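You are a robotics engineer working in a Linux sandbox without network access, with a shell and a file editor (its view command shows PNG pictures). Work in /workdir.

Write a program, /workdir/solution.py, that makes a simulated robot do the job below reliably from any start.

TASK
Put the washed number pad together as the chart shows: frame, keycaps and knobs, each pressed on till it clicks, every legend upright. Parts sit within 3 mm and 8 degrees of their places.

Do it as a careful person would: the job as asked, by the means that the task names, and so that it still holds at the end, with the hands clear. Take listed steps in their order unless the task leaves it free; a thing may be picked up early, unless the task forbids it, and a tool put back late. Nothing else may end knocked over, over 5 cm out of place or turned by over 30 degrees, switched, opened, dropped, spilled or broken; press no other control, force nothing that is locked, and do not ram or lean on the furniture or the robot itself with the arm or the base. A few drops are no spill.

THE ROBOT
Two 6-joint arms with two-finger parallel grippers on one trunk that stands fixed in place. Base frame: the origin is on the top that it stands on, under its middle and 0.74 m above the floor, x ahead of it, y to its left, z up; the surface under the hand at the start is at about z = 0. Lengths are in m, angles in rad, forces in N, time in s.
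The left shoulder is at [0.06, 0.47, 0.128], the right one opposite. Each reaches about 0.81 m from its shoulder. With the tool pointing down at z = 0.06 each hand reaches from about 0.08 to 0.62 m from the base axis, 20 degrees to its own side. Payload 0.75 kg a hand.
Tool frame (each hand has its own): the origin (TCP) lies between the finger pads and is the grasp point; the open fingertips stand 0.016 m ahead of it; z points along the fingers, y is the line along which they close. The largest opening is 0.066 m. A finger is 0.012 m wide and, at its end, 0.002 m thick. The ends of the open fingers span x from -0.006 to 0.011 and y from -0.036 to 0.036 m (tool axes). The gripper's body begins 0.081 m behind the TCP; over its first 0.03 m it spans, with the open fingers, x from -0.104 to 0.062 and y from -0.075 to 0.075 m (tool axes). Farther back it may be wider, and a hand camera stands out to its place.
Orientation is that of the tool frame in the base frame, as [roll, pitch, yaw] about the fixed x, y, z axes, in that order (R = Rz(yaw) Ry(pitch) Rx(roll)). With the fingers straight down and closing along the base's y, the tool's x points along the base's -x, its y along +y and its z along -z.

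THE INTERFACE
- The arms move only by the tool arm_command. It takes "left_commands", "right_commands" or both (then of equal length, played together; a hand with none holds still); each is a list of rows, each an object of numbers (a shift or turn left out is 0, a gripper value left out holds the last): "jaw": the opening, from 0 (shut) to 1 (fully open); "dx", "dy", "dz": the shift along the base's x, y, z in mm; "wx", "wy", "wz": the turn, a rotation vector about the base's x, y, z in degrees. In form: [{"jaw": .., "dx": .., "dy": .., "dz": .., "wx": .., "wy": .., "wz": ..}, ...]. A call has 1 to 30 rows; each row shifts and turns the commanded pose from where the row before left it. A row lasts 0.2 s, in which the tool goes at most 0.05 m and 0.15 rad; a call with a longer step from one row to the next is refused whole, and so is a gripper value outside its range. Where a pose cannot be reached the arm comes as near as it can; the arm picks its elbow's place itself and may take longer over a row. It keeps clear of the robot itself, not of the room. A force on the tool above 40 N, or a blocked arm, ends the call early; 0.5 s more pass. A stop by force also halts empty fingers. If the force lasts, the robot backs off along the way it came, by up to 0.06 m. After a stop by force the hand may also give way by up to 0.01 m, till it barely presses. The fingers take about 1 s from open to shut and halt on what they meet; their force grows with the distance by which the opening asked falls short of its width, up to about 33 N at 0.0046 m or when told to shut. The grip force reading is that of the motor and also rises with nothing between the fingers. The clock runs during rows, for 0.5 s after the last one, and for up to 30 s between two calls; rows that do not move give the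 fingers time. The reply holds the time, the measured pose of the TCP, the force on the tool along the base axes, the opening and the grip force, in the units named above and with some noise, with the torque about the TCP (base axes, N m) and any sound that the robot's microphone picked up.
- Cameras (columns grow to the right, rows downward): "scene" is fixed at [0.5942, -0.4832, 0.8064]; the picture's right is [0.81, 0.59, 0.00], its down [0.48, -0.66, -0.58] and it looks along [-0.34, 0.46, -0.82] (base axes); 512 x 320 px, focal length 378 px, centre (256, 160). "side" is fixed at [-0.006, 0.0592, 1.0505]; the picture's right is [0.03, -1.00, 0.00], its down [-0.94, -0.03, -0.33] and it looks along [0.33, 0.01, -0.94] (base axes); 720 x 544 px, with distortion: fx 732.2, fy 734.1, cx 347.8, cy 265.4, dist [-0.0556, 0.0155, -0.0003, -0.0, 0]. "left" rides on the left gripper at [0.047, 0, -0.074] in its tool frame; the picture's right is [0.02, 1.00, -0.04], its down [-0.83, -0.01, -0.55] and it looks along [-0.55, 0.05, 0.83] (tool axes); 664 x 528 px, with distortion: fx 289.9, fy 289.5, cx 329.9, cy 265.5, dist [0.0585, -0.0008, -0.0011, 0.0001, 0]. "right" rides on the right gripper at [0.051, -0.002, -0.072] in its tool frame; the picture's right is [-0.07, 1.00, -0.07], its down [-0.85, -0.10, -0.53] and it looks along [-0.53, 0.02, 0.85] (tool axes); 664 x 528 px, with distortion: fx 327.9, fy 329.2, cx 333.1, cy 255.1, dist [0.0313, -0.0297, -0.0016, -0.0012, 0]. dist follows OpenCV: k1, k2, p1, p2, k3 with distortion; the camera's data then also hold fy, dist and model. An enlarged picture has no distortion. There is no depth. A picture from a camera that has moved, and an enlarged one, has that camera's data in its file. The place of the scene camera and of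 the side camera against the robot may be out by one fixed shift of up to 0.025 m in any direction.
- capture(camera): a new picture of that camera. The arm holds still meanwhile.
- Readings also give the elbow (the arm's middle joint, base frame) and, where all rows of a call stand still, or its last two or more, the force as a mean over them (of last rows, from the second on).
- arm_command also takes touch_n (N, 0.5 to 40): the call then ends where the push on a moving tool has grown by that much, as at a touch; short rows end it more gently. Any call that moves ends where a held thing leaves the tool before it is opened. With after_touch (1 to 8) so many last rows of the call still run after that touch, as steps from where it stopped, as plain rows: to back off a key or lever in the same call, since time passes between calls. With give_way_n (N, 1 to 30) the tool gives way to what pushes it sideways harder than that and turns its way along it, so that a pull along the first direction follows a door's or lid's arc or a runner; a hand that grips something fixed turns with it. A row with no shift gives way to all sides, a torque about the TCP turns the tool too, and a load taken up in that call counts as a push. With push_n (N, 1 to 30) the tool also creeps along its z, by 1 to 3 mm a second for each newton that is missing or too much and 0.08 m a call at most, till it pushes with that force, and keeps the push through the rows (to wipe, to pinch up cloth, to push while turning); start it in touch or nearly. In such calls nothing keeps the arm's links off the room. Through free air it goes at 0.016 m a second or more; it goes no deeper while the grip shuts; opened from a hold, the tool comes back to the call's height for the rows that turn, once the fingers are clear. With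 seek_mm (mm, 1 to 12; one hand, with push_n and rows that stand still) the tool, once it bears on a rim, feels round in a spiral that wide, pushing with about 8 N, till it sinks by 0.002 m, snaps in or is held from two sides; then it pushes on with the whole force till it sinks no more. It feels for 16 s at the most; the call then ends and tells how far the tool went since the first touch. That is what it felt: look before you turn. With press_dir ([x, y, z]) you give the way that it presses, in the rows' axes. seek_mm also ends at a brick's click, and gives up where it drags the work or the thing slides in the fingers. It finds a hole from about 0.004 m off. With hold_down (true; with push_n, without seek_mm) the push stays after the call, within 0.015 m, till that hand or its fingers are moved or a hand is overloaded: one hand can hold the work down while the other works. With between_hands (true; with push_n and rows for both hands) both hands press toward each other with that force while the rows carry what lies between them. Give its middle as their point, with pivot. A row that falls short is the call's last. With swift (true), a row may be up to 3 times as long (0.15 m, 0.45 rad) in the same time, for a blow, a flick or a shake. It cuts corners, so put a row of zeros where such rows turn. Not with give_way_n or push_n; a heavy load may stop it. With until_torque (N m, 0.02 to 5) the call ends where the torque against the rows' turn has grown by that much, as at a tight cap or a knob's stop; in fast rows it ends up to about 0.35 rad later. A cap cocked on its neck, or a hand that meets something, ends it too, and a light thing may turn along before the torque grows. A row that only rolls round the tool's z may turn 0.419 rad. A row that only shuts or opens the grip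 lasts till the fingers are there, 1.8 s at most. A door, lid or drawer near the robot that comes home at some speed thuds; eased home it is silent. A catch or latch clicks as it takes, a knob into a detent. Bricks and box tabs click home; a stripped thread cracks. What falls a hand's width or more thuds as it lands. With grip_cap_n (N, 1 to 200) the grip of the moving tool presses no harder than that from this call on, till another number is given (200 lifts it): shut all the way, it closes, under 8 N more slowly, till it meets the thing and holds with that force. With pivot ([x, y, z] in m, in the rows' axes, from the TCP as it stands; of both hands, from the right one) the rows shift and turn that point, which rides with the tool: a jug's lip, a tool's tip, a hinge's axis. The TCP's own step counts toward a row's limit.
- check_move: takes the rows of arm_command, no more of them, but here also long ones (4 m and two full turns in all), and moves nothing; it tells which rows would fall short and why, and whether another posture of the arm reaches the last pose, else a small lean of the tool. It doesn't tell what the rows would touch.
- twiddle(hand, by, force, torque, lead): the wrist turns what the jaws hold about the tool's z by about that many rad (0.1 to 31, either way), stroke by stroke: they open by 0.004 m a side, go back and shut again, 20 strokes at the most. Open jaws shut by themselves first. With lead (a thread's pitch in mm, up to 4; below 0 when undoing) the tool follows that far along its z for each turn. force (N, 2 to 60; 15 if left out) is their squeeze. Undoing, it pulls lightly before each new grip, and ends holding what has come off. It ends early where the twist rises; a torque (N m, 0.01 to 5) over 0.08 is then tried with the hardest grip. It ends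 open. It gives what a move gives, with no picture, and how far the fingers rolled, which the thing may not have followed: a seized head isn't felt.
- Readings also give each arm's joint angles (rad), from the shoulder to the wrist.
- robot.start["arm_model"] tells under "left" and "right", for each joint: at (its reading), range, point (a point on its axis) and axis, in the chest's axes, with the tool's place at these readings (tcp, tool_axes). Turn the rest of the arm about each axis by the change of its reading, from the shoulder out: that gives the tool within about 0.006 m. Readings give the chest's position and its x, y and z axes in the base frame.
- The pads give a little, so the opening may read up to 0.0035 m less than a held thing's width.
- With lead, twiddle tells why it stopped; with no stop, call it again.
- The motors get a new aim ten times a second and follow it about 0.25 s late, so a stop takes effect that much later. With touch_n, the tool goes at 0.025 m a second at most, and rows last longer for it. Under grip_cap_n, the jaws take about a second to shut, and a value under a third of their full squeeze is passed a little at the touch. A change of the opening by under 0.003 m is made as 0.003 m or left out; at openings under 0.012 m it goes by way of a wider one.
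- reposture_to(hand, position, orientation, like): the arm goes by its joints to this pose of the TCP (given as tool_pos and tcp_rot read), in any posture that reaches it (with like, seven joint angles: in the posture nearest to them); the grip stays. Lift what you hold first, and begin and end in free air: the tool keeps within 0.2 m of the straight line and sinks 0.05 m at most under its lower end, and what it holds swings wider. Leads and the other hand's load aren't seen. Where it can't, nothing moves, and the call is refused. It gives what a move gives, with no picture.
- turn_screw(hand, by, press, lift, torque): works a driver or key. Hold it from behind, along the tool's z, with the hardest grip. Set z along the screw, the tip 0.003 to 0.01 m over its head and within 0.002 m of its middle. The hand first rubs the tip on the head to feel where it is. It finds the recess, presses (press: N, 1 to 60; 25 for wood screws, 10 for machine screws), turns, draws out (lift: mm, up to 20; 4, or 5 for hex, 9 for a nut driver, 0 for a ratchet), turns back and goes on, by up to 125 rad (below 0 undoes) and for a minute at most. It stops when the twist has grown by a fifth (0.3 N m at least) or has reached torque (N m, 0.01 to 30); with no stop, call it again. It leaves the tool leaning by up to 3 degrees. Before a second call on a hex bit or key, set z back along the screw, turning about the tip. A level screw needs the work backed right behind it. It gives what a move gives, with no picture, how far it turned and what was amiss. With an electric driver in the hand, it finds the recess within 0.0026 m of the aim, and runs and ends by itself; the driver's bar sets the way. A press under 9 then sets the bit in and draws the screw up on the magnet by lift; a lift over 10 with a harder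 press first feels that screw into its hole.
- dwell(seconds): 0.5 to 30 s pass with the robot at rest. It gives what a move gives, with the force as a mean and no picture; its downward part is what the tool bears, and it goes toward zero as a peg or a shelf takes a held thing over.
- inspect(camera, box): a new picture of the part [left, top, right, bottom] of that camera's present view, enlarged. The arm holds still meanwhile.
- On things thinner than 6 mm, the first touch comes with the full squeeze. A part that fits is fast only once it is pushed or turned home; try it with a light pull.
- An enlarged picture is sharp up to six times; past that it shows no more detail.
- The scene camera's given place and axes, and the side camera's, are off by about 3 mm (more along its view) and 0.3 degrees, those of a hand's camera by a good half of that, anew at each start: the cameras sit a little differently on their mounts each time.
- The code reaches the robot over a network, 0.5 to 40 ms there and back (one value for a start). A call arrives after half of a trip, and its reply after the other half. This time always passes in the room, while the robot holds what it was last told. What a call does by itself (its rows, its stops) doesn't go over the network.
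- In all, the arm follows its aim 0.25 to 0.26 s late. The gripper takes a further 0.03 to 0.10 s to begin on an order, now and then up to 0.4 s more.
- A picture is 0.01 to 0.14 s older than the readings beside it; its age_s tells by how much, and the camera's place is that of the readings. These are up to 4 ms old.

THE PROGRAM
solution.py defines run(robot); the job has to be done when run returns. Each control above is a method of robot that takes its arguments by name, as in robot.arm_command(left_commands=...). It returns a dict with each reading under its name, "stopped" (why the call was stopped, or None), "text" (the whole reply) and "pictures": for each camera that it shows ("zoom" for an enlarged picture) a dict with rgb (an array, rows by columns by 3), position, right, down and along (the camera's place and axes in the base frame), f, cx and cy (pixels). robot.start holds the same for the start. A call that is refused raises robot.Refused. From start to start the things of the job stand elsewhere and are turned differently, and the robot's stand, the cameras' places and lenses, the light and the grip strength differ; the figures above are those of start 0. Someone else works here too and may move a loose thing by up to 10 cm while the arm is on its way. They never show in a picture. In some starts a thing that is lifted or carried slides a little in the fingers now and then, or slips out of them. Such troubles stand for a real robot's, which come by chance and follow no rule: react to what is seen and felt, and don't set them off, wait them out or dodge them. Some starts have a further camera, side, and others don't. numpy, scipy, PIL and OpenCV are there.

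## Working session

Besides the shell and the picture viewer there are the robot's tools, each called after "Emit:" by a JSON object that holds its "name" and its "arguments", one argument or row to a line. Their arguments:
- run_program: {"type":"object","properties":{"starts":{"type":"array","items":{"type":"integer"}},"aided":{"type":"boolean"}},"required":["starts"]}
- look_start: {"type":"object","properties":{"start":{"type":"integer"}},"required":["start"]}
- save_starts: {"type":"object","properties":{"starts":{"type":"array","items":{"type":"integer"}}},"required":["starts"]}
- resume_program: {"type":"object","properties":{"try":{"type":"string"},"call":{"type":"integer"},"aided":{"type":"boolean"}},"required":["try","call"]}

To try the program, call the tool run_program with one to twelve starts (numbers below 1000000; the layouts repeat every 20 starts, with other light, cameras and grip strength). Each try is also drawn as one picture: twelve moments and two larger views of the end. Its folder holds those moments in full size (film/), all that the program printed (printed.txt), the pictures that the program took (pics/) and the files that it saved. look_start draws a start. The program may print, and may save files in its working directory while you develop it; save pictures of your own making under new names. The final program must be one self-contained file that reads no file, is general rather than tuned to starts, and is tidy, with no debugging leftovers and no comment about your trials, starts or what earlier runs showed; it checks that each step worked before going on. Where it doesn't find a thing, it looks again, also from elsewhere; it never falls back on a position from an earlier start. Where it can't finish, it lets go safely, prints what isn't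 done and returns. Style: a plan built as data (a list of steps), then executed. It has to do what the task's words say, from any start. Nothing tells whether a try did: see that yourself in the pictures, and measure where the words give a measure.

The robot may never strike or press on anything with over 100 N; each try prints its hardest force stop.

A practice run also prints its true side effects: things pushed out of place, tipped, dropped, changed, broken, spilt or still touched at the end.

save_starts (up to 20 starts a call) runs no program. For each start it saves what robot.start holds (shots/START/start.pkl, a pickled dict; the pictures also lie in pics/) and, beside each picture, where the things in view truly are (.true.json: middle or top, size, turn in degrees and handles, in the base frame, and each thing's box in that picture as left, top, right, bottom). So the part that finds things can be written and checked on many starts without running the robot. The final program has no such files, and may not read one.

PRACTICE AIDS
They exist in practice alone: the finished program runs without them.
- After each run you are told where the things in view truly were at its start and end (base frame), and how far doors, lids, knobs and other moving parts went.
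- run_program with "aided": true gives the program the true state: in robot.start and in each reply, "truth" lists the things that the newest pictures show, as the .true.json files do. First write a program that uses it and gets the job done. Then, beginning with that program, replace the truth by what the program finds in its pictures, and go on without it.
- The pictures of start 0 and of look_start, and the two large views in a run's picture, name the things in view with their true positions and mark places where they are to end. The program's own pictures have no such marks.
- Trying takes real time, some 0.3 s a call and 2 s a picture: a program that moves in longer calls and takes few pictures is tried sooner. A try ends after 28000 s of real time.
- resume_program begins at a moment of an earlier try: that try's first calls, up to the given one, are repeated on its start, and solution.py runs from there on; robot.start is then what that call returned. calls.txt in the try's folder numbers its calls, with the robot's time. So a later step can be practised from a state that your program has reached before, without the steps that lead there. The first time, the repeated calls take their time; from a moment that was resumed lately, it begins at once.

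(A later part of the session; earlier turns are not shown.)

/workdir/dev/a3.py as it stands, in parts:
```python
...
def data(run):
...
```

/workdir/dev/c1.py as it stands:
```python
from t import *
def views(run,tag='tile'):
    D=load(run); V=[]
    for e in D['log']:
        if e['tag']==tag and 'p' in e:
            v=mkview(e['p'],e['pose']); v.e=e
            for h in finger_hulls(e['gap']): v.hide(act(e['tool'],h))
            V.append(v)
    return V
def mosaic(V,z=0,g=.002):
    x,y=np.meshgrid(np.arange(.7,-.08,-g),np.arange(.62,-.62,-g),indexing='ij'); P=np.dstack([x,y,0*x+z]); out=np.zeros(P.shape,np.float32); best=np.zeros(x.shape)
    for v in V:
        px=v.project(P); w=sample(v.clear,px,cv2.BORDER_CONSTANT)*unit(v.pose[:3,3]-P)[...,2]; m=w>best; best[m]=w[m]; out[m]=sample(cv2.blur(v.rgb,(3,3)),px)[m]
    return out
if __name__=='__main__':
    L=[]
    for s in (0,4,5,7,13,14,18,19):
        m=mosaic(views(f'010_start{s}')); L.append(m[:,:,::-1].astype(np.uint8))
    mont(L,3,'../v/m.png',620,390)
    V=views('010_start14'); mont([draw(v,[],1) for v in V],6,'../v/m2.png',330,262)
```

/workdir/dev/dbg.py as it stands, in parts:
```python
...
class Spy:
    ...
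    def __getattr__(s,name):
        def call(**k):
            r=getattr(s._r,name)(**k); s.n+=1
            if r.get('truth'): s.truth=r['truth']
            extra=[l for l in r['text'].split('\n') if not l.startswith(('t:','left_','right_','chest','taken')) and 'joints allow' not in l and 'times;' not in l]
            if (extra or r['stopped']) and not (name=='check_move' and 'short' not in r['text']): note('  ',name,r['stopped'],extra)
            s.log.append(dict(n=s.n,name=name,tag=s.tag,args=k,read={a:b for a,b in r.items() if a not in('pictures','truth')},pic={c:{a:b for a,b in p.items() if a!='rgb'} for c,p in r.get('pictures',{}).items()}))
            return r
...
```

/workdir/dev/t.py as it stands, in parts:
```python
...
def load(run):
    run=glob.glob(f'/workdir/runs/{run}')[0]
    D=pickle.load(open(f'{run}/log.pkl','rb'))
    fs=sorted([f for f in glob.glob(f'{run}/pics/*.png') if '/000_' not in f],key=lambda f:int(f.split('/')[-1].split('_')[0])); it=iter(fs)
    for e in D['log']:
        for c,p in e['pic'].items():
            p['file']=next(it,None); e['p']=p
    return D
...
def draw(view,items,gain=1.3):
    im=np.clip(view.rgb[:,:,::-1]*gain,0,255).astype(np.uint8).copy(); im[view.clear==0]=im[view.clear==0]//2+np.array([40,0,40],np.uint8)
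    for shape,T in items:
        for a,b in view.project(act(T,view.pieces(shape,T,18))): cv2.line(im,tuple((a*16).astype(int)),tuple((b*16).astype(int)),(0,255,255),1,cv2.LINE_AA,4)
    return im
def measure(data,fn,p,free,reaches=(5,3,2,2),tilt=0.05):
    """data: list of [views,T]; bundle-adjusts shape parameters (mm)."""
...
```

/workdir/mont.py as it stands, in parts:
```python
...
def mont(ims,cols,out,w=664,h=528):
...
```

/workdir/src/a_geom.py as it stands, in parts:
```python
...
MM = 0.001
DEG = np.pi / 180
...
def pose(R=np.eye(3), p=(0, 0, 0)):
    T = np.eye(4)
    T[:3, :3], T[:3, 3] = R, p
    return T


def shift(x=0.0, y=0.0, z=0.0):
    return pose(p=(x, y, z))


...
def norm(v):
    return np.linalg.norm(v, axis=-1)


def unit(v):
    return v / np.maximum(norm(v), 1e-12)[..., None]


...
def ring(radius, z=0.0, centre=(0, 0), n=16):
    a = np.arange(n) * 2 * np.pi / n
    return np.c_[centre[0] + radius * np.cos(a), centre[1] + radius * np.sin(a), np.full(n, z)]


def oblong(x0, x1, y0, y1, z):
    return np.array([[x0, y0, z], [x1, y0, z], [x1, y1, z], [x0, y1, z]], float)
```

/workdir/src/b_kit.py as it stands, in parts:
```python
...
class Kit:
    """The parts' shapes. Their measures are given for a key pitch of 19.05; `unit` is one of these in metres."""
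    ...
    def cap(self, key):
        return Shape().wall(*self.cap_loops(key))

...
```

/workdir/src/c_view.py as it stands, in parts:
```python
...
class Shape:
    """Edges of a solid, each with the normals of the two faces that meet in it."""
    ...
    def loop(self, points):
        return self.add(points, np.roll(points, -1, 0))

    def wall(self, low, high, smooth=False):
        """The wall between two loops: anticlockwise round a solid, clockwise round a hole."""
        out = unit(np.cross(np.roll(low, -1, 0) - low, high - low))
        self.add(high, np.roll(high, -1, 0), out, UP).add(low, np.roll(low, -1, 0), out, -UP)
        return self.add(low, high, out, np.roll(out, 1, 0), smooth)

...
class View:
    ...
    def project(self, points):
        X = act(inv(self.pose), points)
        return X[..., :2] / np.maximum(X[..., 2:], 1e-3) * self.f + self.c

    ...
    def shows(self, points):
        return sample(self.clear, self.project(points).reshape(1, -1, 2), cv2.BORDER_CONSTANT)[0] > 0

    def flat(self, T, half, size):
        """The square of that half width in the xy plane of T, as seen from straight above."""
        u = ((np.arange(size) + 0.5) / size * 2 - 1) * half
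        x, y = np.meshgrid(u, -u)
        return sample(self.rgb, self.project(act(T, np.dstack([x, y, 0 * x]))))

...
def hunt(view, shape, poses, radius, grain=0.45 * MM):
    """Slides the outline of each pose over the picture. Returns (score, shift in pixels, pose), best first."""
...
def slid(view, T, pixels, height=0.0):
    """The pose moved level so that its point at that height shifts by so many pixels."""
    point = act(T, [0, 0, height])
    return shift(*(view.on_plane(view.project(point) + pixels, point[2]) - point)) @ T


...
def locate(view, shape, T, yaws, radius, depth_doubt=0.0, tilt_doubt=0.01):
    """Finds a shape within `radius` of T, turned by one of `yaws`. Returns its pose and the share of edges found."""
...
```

```bash
cd /workdir/dev; sed -i "s/'chest','taken'))/'chest','taken','stops so far'))/" dbg.py; cat > c3.py <<'E'
from c1 import *
L=[]
for s in (0,18):
    V=views(f'011_start{s}','part'); L+=[draw(v,[],min(2.2,230/np.percentile(v.rgb,99))) for v in V]
mont(L,8,'../v/m.png',250,198)
L=[]
for s in (0,14):
    V=views(f'011_start{s}','frame'); L+=[draw(v,[],min(2.2,200/np.percentile(v.rgb,99))) for v in V[1:]]
mont(L,3,'../v/m2.png',600,470)
D=load('011_start14'); print(D['log'][110]['read']['text'][:700])
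E
python3 c3.py
```

```text
t: 123.1
left_tool_pos: [0.5866, 0.439, 0.0578]
left_tcp_rot: [-3.04, 0.089, -2.206]
left_wrist_force: [6.4, 0.2, 9.2]
left_moment: [-0.14, 0.21, -0.17]
left_finger_gap: 0.0646
left_gripper_force: 0.1
left_joint angles: [0.066, 0.581, 0.0, 1.295, -0.023, 1.133, 1.004]
left_elbow: [0.274, 0.456, 0.3461]
right_tool_pos: [0.2987, -0.5266, 0.2442]
right_tcp_rot: [-3.072, 0.025, 3.108]
right_wrist_force: [5.2, -0.4, 5.3]
right_moment: [0.07, 0.37, 0.01]
right_finger_gap: 0.0659
right_gripper_force: 0.1
right_joint angles: [-0.18, -0.4, 0.0, 1.916, -0.066, 1.59, -0.148]
right_elbow: [-0.0009, -0.4589, 0.4278]
left joints allow a turn about the tool's z of: [4.014, -1.92]
chest position: [0.0, 0.0,
```

View /workdir/v/m.png

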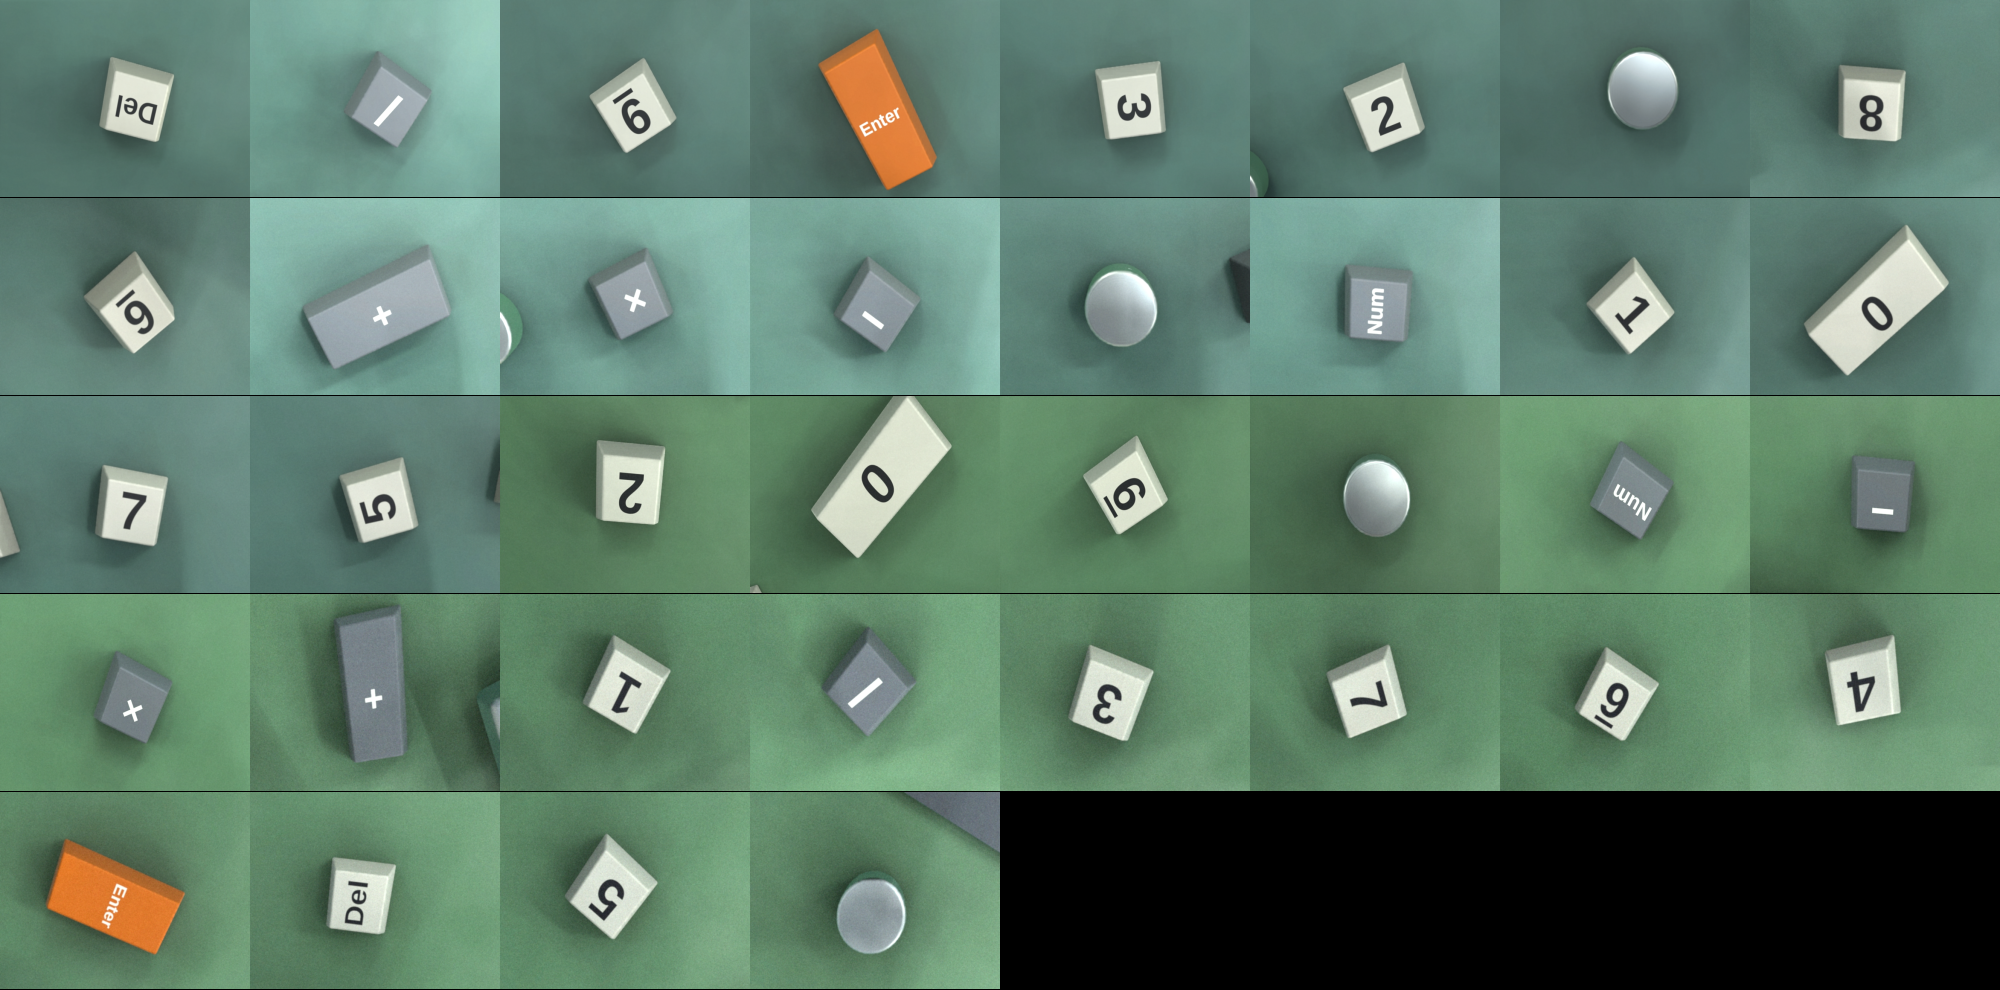

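View /workdir/v/m2.png

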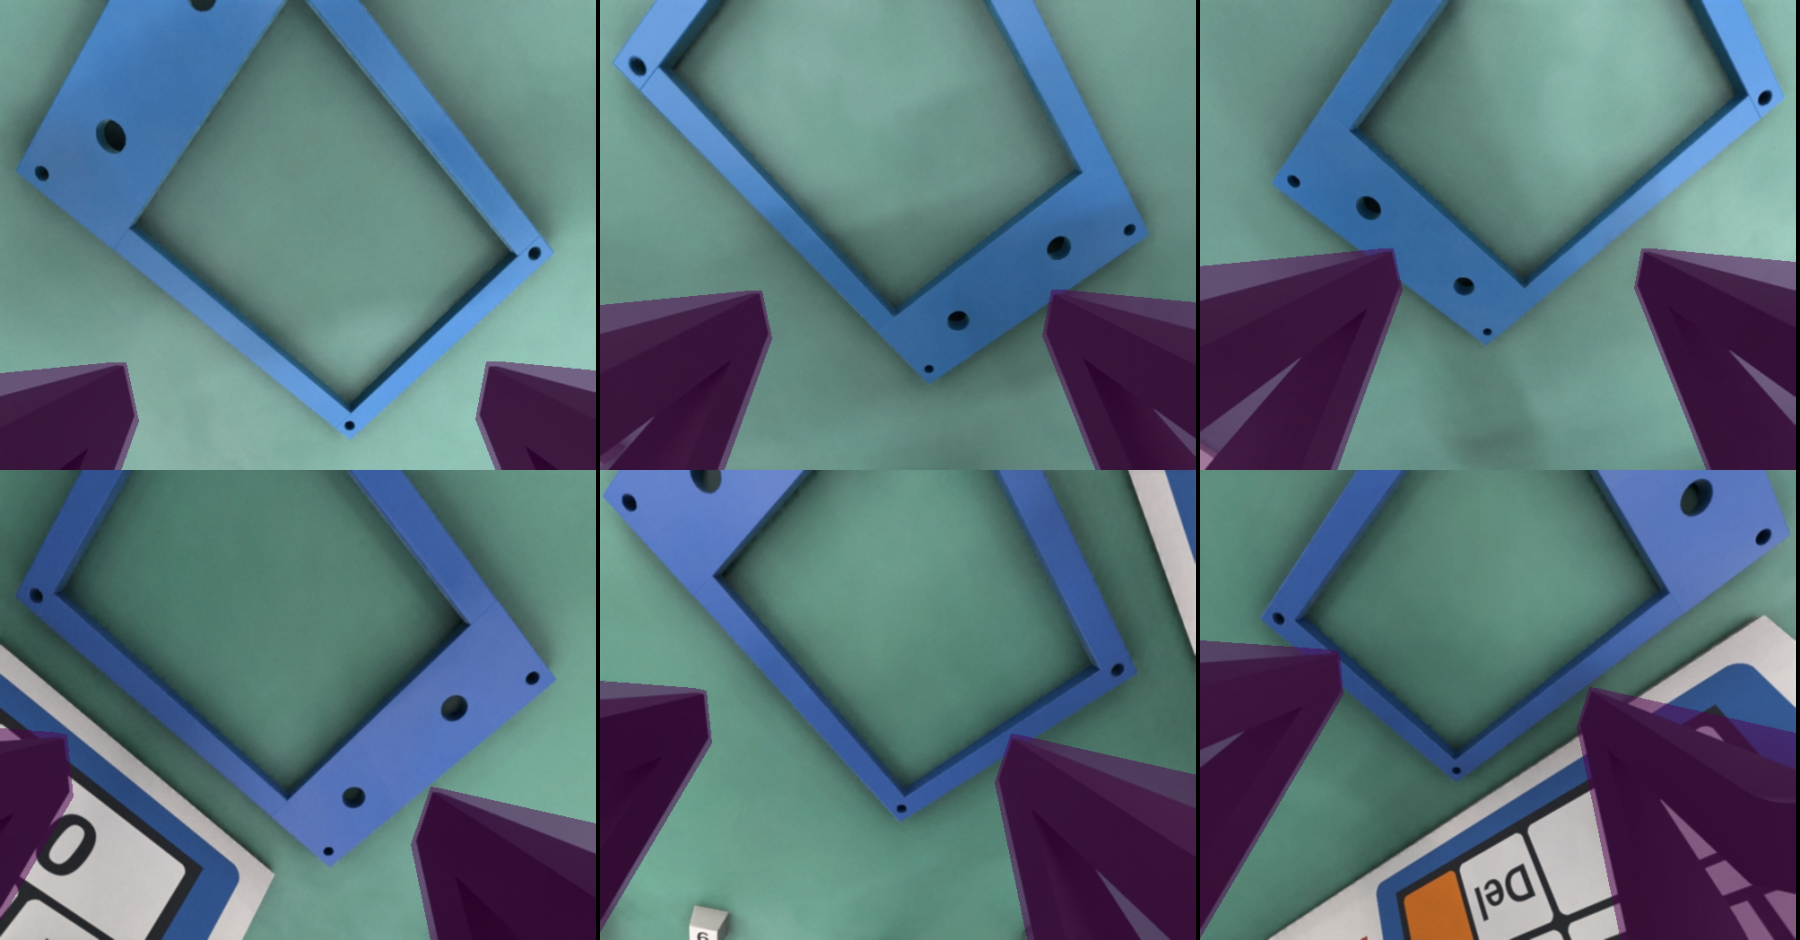

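```bash
cd /workdir/dev; cat > c4.py <<'E'
from c1 import *
def frame(u):
    def f(ox=48.6,oy0=-57.2,oy1=80.8,ix=39.5,iy0=-49,iy1=49,h=8,sr=4,sx=22,sy=65.9,pr=1.8,px=44.3,py0=-53,py1=76.1):
        S=Shape().wall(oblong(-ox,ox,oy0,oy1,0)*u,oblong(-ox,ox,oy0,oy1,h)*u).wall(oblong(-ix,ix,iy0,iy1,0)[::-1]*u,oblong(-ix,ix,iy0,iy1,h)[::-1]*u)
        for s in (-1,1):
            S.loop(ring(sr,h,(s*sx,sy))*u)
            for y in (py0,py1): S.loop(ring(pr,h,(s*px,y),8)*u)
        return S
    return f
out=[]
for s in (0,5,14,18):
    e=views(f'011_start{s}')[0].e; u,table=e['unit'],e['table']; data=[]
    for v in views(f'011_start{s}','frame'):
        T=v.e['at'].copy(); T[2,3]=table; P,sh=locate(v,frame(u)(),T,np.arange(-8,9,4)*DEG,.02,0,.03); data.append([[v],P]); print(round(sh,2),end=' ')
    measure(data,frame(u),dict(ox=48.6,oy0=-57.2,oy1=80.8,ix=39.5,iy0=-49,iy1=49,h=8,sr=4,sx=22,sy=65.9,pr=1.8,px=44.3,py0=-53,py1=76.1),'ox oy0 oy1 ix iy0 iy1 h sr sx sy pr px'.split())
    K=Kit(u)
    for i,v in enumerate(views(f'011_start{s}','part')):
        T=shift(*v.e['at'][:2],table); R=[locate(v,K.cap(k),T,np.arange(0,a,6)*DEG,.012) for k,a in (('5',90),('+',180))]; j=int(R[1][1]>R[0][1]); P,sh=R[j]
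        out.append((s,i,j,sh,v.flat(P@shift(z=12*u),7*u,168)))
pickle.dump(out,open('flats.pkl','wb'))
L=[]
for n,(s,i,j,sh,f) in enumerate(out):
    im=np.clip(f[:,:,::-1]*230/f.max(),0,255).astype(np.uint8).copy(); cv2.putText(im,f'{n} {j} {sh:.2f}',(2,14),0,.5,(0,0,255),1); L.append(im)
mont(L,13,'../v/m.png',140,140)
E
python3 c4.py
```

```text
0.82 0.8 0.86 0.87 {'ox': 48.94, 'oy0': -57.76, 'oy1': 82.02, 'ix': 39.94, 'iy0': -49.51, 'iy1': 49.37, 'h': 7.82, 'sr': 4.14, 'sx': 22.01, 'sy': 66.15, 'pr': 2.05, 'px': 44.22} 0.14
0.83 0.86 0.79 0.88 {'ox': 49.01, 'oy0': -57.88, 'oy1': 82.13, 'ix': 39.83, 'iy0': -49.41, 'iy1': 49.26, 'h': 7.35, 'sr': 4.16, 'sx': 22.01, 'sy': 66.1, 'pr': 2.0, 'px': 44.25} 0.14
0.81 0.83 0.9 0.87 {'ox': 48.94, 'oy0': -57.86, 'oy1': 82.02, 'ix': 39.89, 'iy0': -49.44, 'iy1': 49.28, 'h': 7.66, 'sr': 4.23, 'sx': 22.02, 'sy': 66.06, 'pr': 2.03, 'px': 44.21} 0.14
0.86 0.86 0.83 0.9 {'ox': 48.9, 'oy0': -57.89, 'oy1': 82.05, 'ix': 39.95, 'iy0': -49.5, 'iy1': 49.35, 'h': 7.85, 'sr': 4.17, 'sx': 22.01, 'sy': 66.14, 'pr': 2.05, 'px': 44.18} 0.08
```

View /workdir/v/m.png

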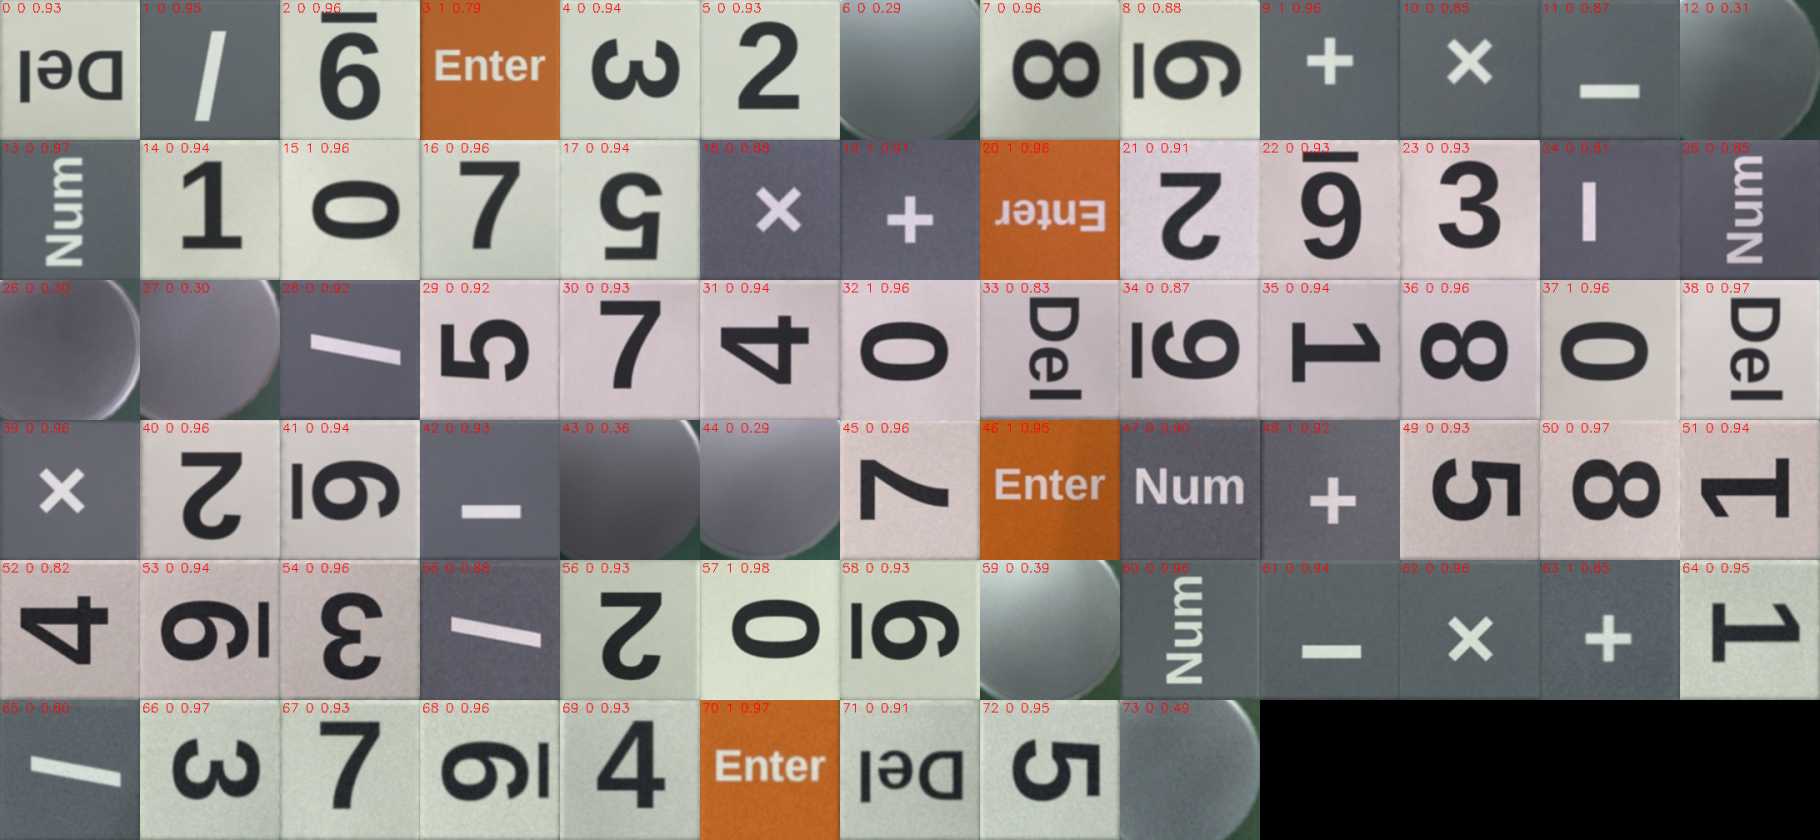

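```bash
cd /workdir/dev; cat > c5.py <<'E'
from c1 import *
import textwrap
F=pickle.load(open('flats.pkl','rb'))
seeds={'Num':(47,0),'/':(1,2),'x':(10,0),'-':(11,2),'7':(16,0),'8':(7,1),'9':(2,2),'+':(9,0),'4':(69,0),'5':(17,2),'6':(22,2),'1':(14,0),'2':(5,0),'3':(23,0),'Enter':(3,0),'0':(15,1),'Del':(0,2)}
def ink(f):
    g=f[...,1]; bg=cv2.medianBlur(g.astype(np.uint8),121).astype(np.float32); r=g/bg-1; r[:8]=r[-8:]=0; r[:,:8]=r[:,-8:]=0; sg=np.sign((r**3).sum()); r=r*sg; return np.clip(r/np.percentile(r,98.5),0,1),sg
I=[ink(f[4]) for f in F]; out='LEGENDS = {\n'; L=[]
for k,(n,r) in seeds.items():
    t=np.rot90(I[n][0],r); S=[]
    for (im,sg),f in zip(I,F):
        c=[np.corrcoef(np.rot90(im,j).ravel(),t.ravel())[0,1] for j in range(4)]
        if max(c)>.9 and sg==I[n][1] and f[3]>.7: S.append(np.rot90(im,int(np.argmax(c))))
    cen=np.array([[(np.indices(s.shape)[a]*(s>.5)).sum()/(s>.5).sum() for a in (1,0)] for s in S]); m=cv2.resize(np.mean(S,0),None,fx=4,fy=4,interpolation=cv2.INTER_CUBIC)
    C=[cv2.approxPolyDP(c,4.5,True)[:,0] for c in cv2.findContours((m>.5).astype(np.uint8),cv2.RETR_LIST,cv2.CHAIN_APPROX_NONE)[0] if cv2.contourArea(c)>300]
    txt=' '.join(base64.b85encode(np.round(((c+.5)/48-7)*[1,-1]*20).astype(np.int8).tobytes()).decode() for c in C)
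    print(k,len(S),((cen.mean(0)-83.5)/12*[1,-1]).round(2),(cen.std(0)/12).round(2),sum(map(len,C)))
    head=f'    "{k}": '; w=116-len(head); out+=head+('\n'+' '*len(head)).join('"%s"'%txt[i:i+w] for i in range(0,len(txt),w))+',\n'
    im=cv2.cvtColor((np.clip(m,0,1)*160).astype(np.uint8),cv2.COLOR_GRAY2BGR); cv2.polylines(im,C,True,(0,255,255),3); L.append(im)
open('legends.txt','w').write(out+'}\n'); print(len(out))
for s in (0,18):
    T=views(f'011_start{s}'); Pv=views(f'011_start{s}','part')
    for f in F:
        if f[0]==s and f[3]<.6:
            p=Pv[f[1]].e['at']; W=[v for v in T if v.shows(p+ring(.015)).all()]; v=max(W,key=lambda v:norm(v.pose[:3,3]-p)); x,y=v.project(p).astype(int); im=draw(v,[(Shape().wall(ring(.0085),ring(.0085,.013),True),shift(*p[:2],T[0].e['table']))][:0],2); L.append(im[max(0,y-40):y+40,max(0,x-40):x+40])
mont(L,7,'../v/m.png',260,260)
E
python3 c5.py
```

```text
Num 3 [-0.34  0.27] [0.02 0.08] 55
/ 3 [0.02 0.56] [0.1  0.03] 8
x 4 [-0.05  0.85] [0.02 0.03] 17
- 4 [-0.11  2.15] [0.08 0.04] 8
7 4 [0.14 1.52] [0.02 0.03] 14
8 3 [-0.04  0.59] [0.03 0.02] 53
9 4 [ 0.05 -0.24] [0.04 0.05] 51
+ 3 [0.05 0.91] [0.08 0.05] 18
4 3 [0.38 0.4 ] [0.08 0.03] 22
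5 4 [-0.06  0.66] [0.04 0.03] 33
6 4 [-0.12 -0.38] [0.06 0.1 ] 53
1 4 [0.06 0.05] [0.02 0.06] 16
2 4 [-0.04  0.32] [0.03 0.08] 27
3 4 [0.32 0.51] [0.05 0.03] 45
Enter 4 [-0.49  0.38] [0.04 0.06] 80
0 4 [-0.1   0.58] [0.06 0.01] 31
Del 4 [-0.28  0.38] [0.05 0.04] 56
1846
```

View /workdir/v/m.png

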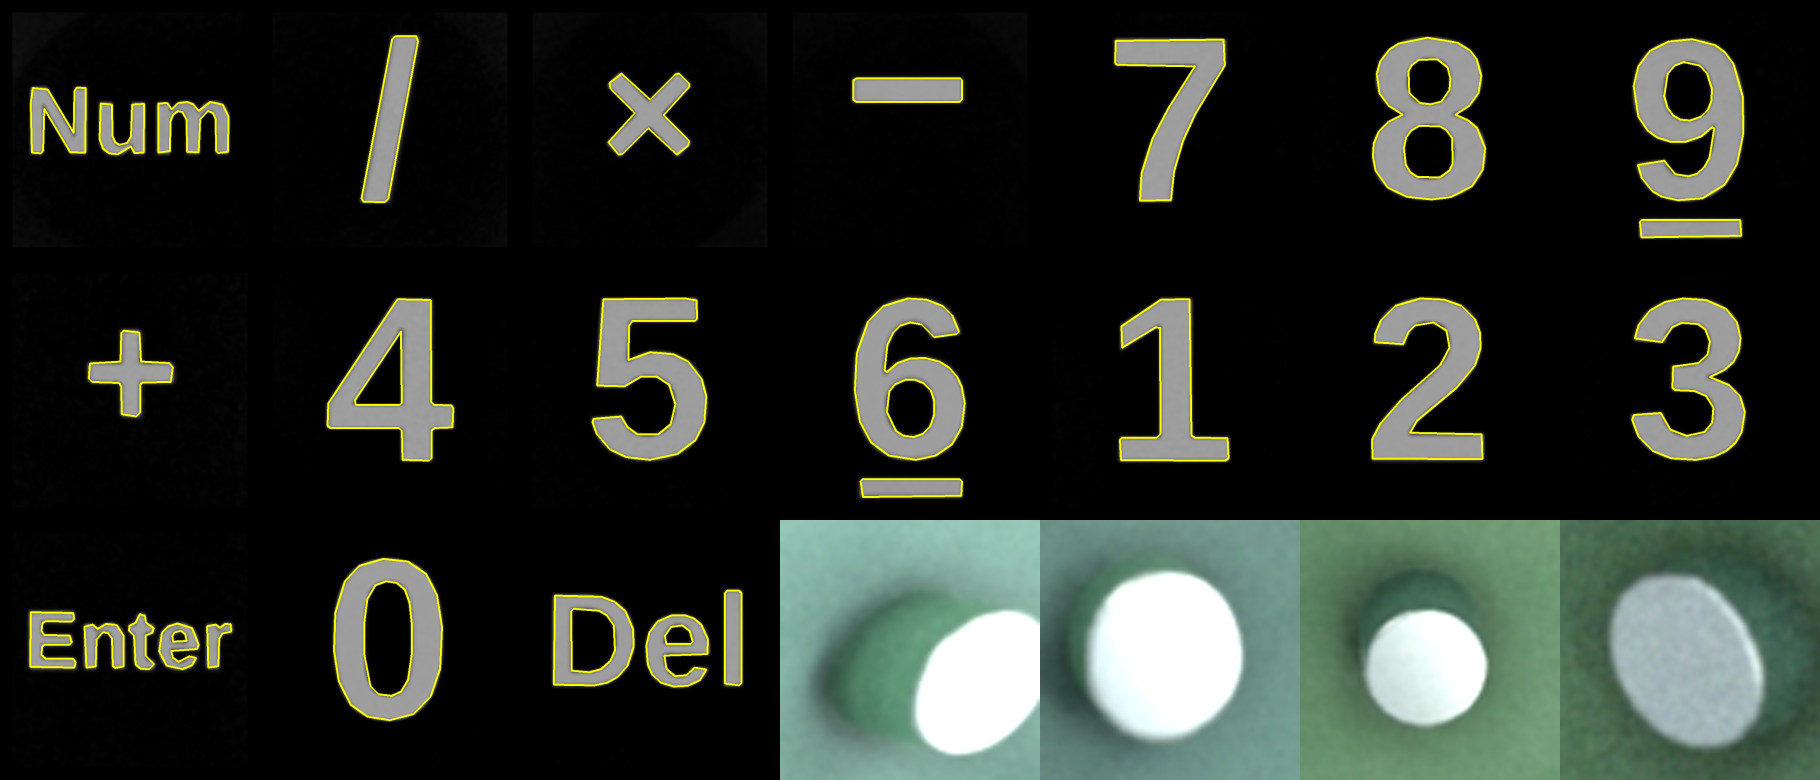

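```bash
cd /workdir/dev; cat > c6.py <<'E'
from c1 import *
F=pickle.load(open('flats.pkl','rb'))
for s in (0,5,14,18):
    T=views(f'011_start{s}'); Pv=views(f'011_start{s}','part'); u,table=T[0].e['unit'],T[0].e['table']
    for f in F:
        if f[0]==s and f[3]<.6:
            pv=Pv[f[1]]; p=pv.e['at']; W=[v for v in T if v.shows(p+ring(.015)).all()]; o=[]
            for v in [pv]+W:
                best=max(((hunt(v,Shape().loop(ring(r,14,n=24)*u),[shift(*p[:2],table)],.012,.2*MM)[0],r) for r in np.arange(7,10,.1)),key=lambda x:x[0][0]); (sc,px,P),r=best; P=slid(v,P,px,14*u)
                hs=np.arange(8,20,.25); sc=[hunt(v,Shape().wall(ring(r,14-h,n=24)*u,ring(r,14,n=24)*u,True),[P],.0001,.2*MM)[0][0] for h in hs]
                o.append((round(r,1),hs[np.argmax(sc)],int(np.degrees(np.arccos(unit(v.pose[:3,3]-p)[2])))))
            print(s,np.array(o).ravel())
E
python3 c6.py
```

```text
0 [ 9.   19.    7.    8.8  15.75 29.    8.7  18.   41.  ]
0 [ 9.  16.   9.   8.8  8.  11. ]
5 [ 9.   13.5   7.    8.8  14.75 44.    8.6  19.75 23.  ]
5 [ 9.7  12.25 20.    9.   14.5  37.  ]
14 [ 8.8   8.    7.    8.9  15.25 28.    8.1  17.75 38.  ]
14 [ 9.   18.5   9.    9.1  15.25 30.    8.4  17.25 36.  ]
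18 [ 9.   17.75  8.    8.7  16.   22.    8.8  12.5   2.  ]
18 [ 8.7  8.   8.   9.   9.  28. ]
```

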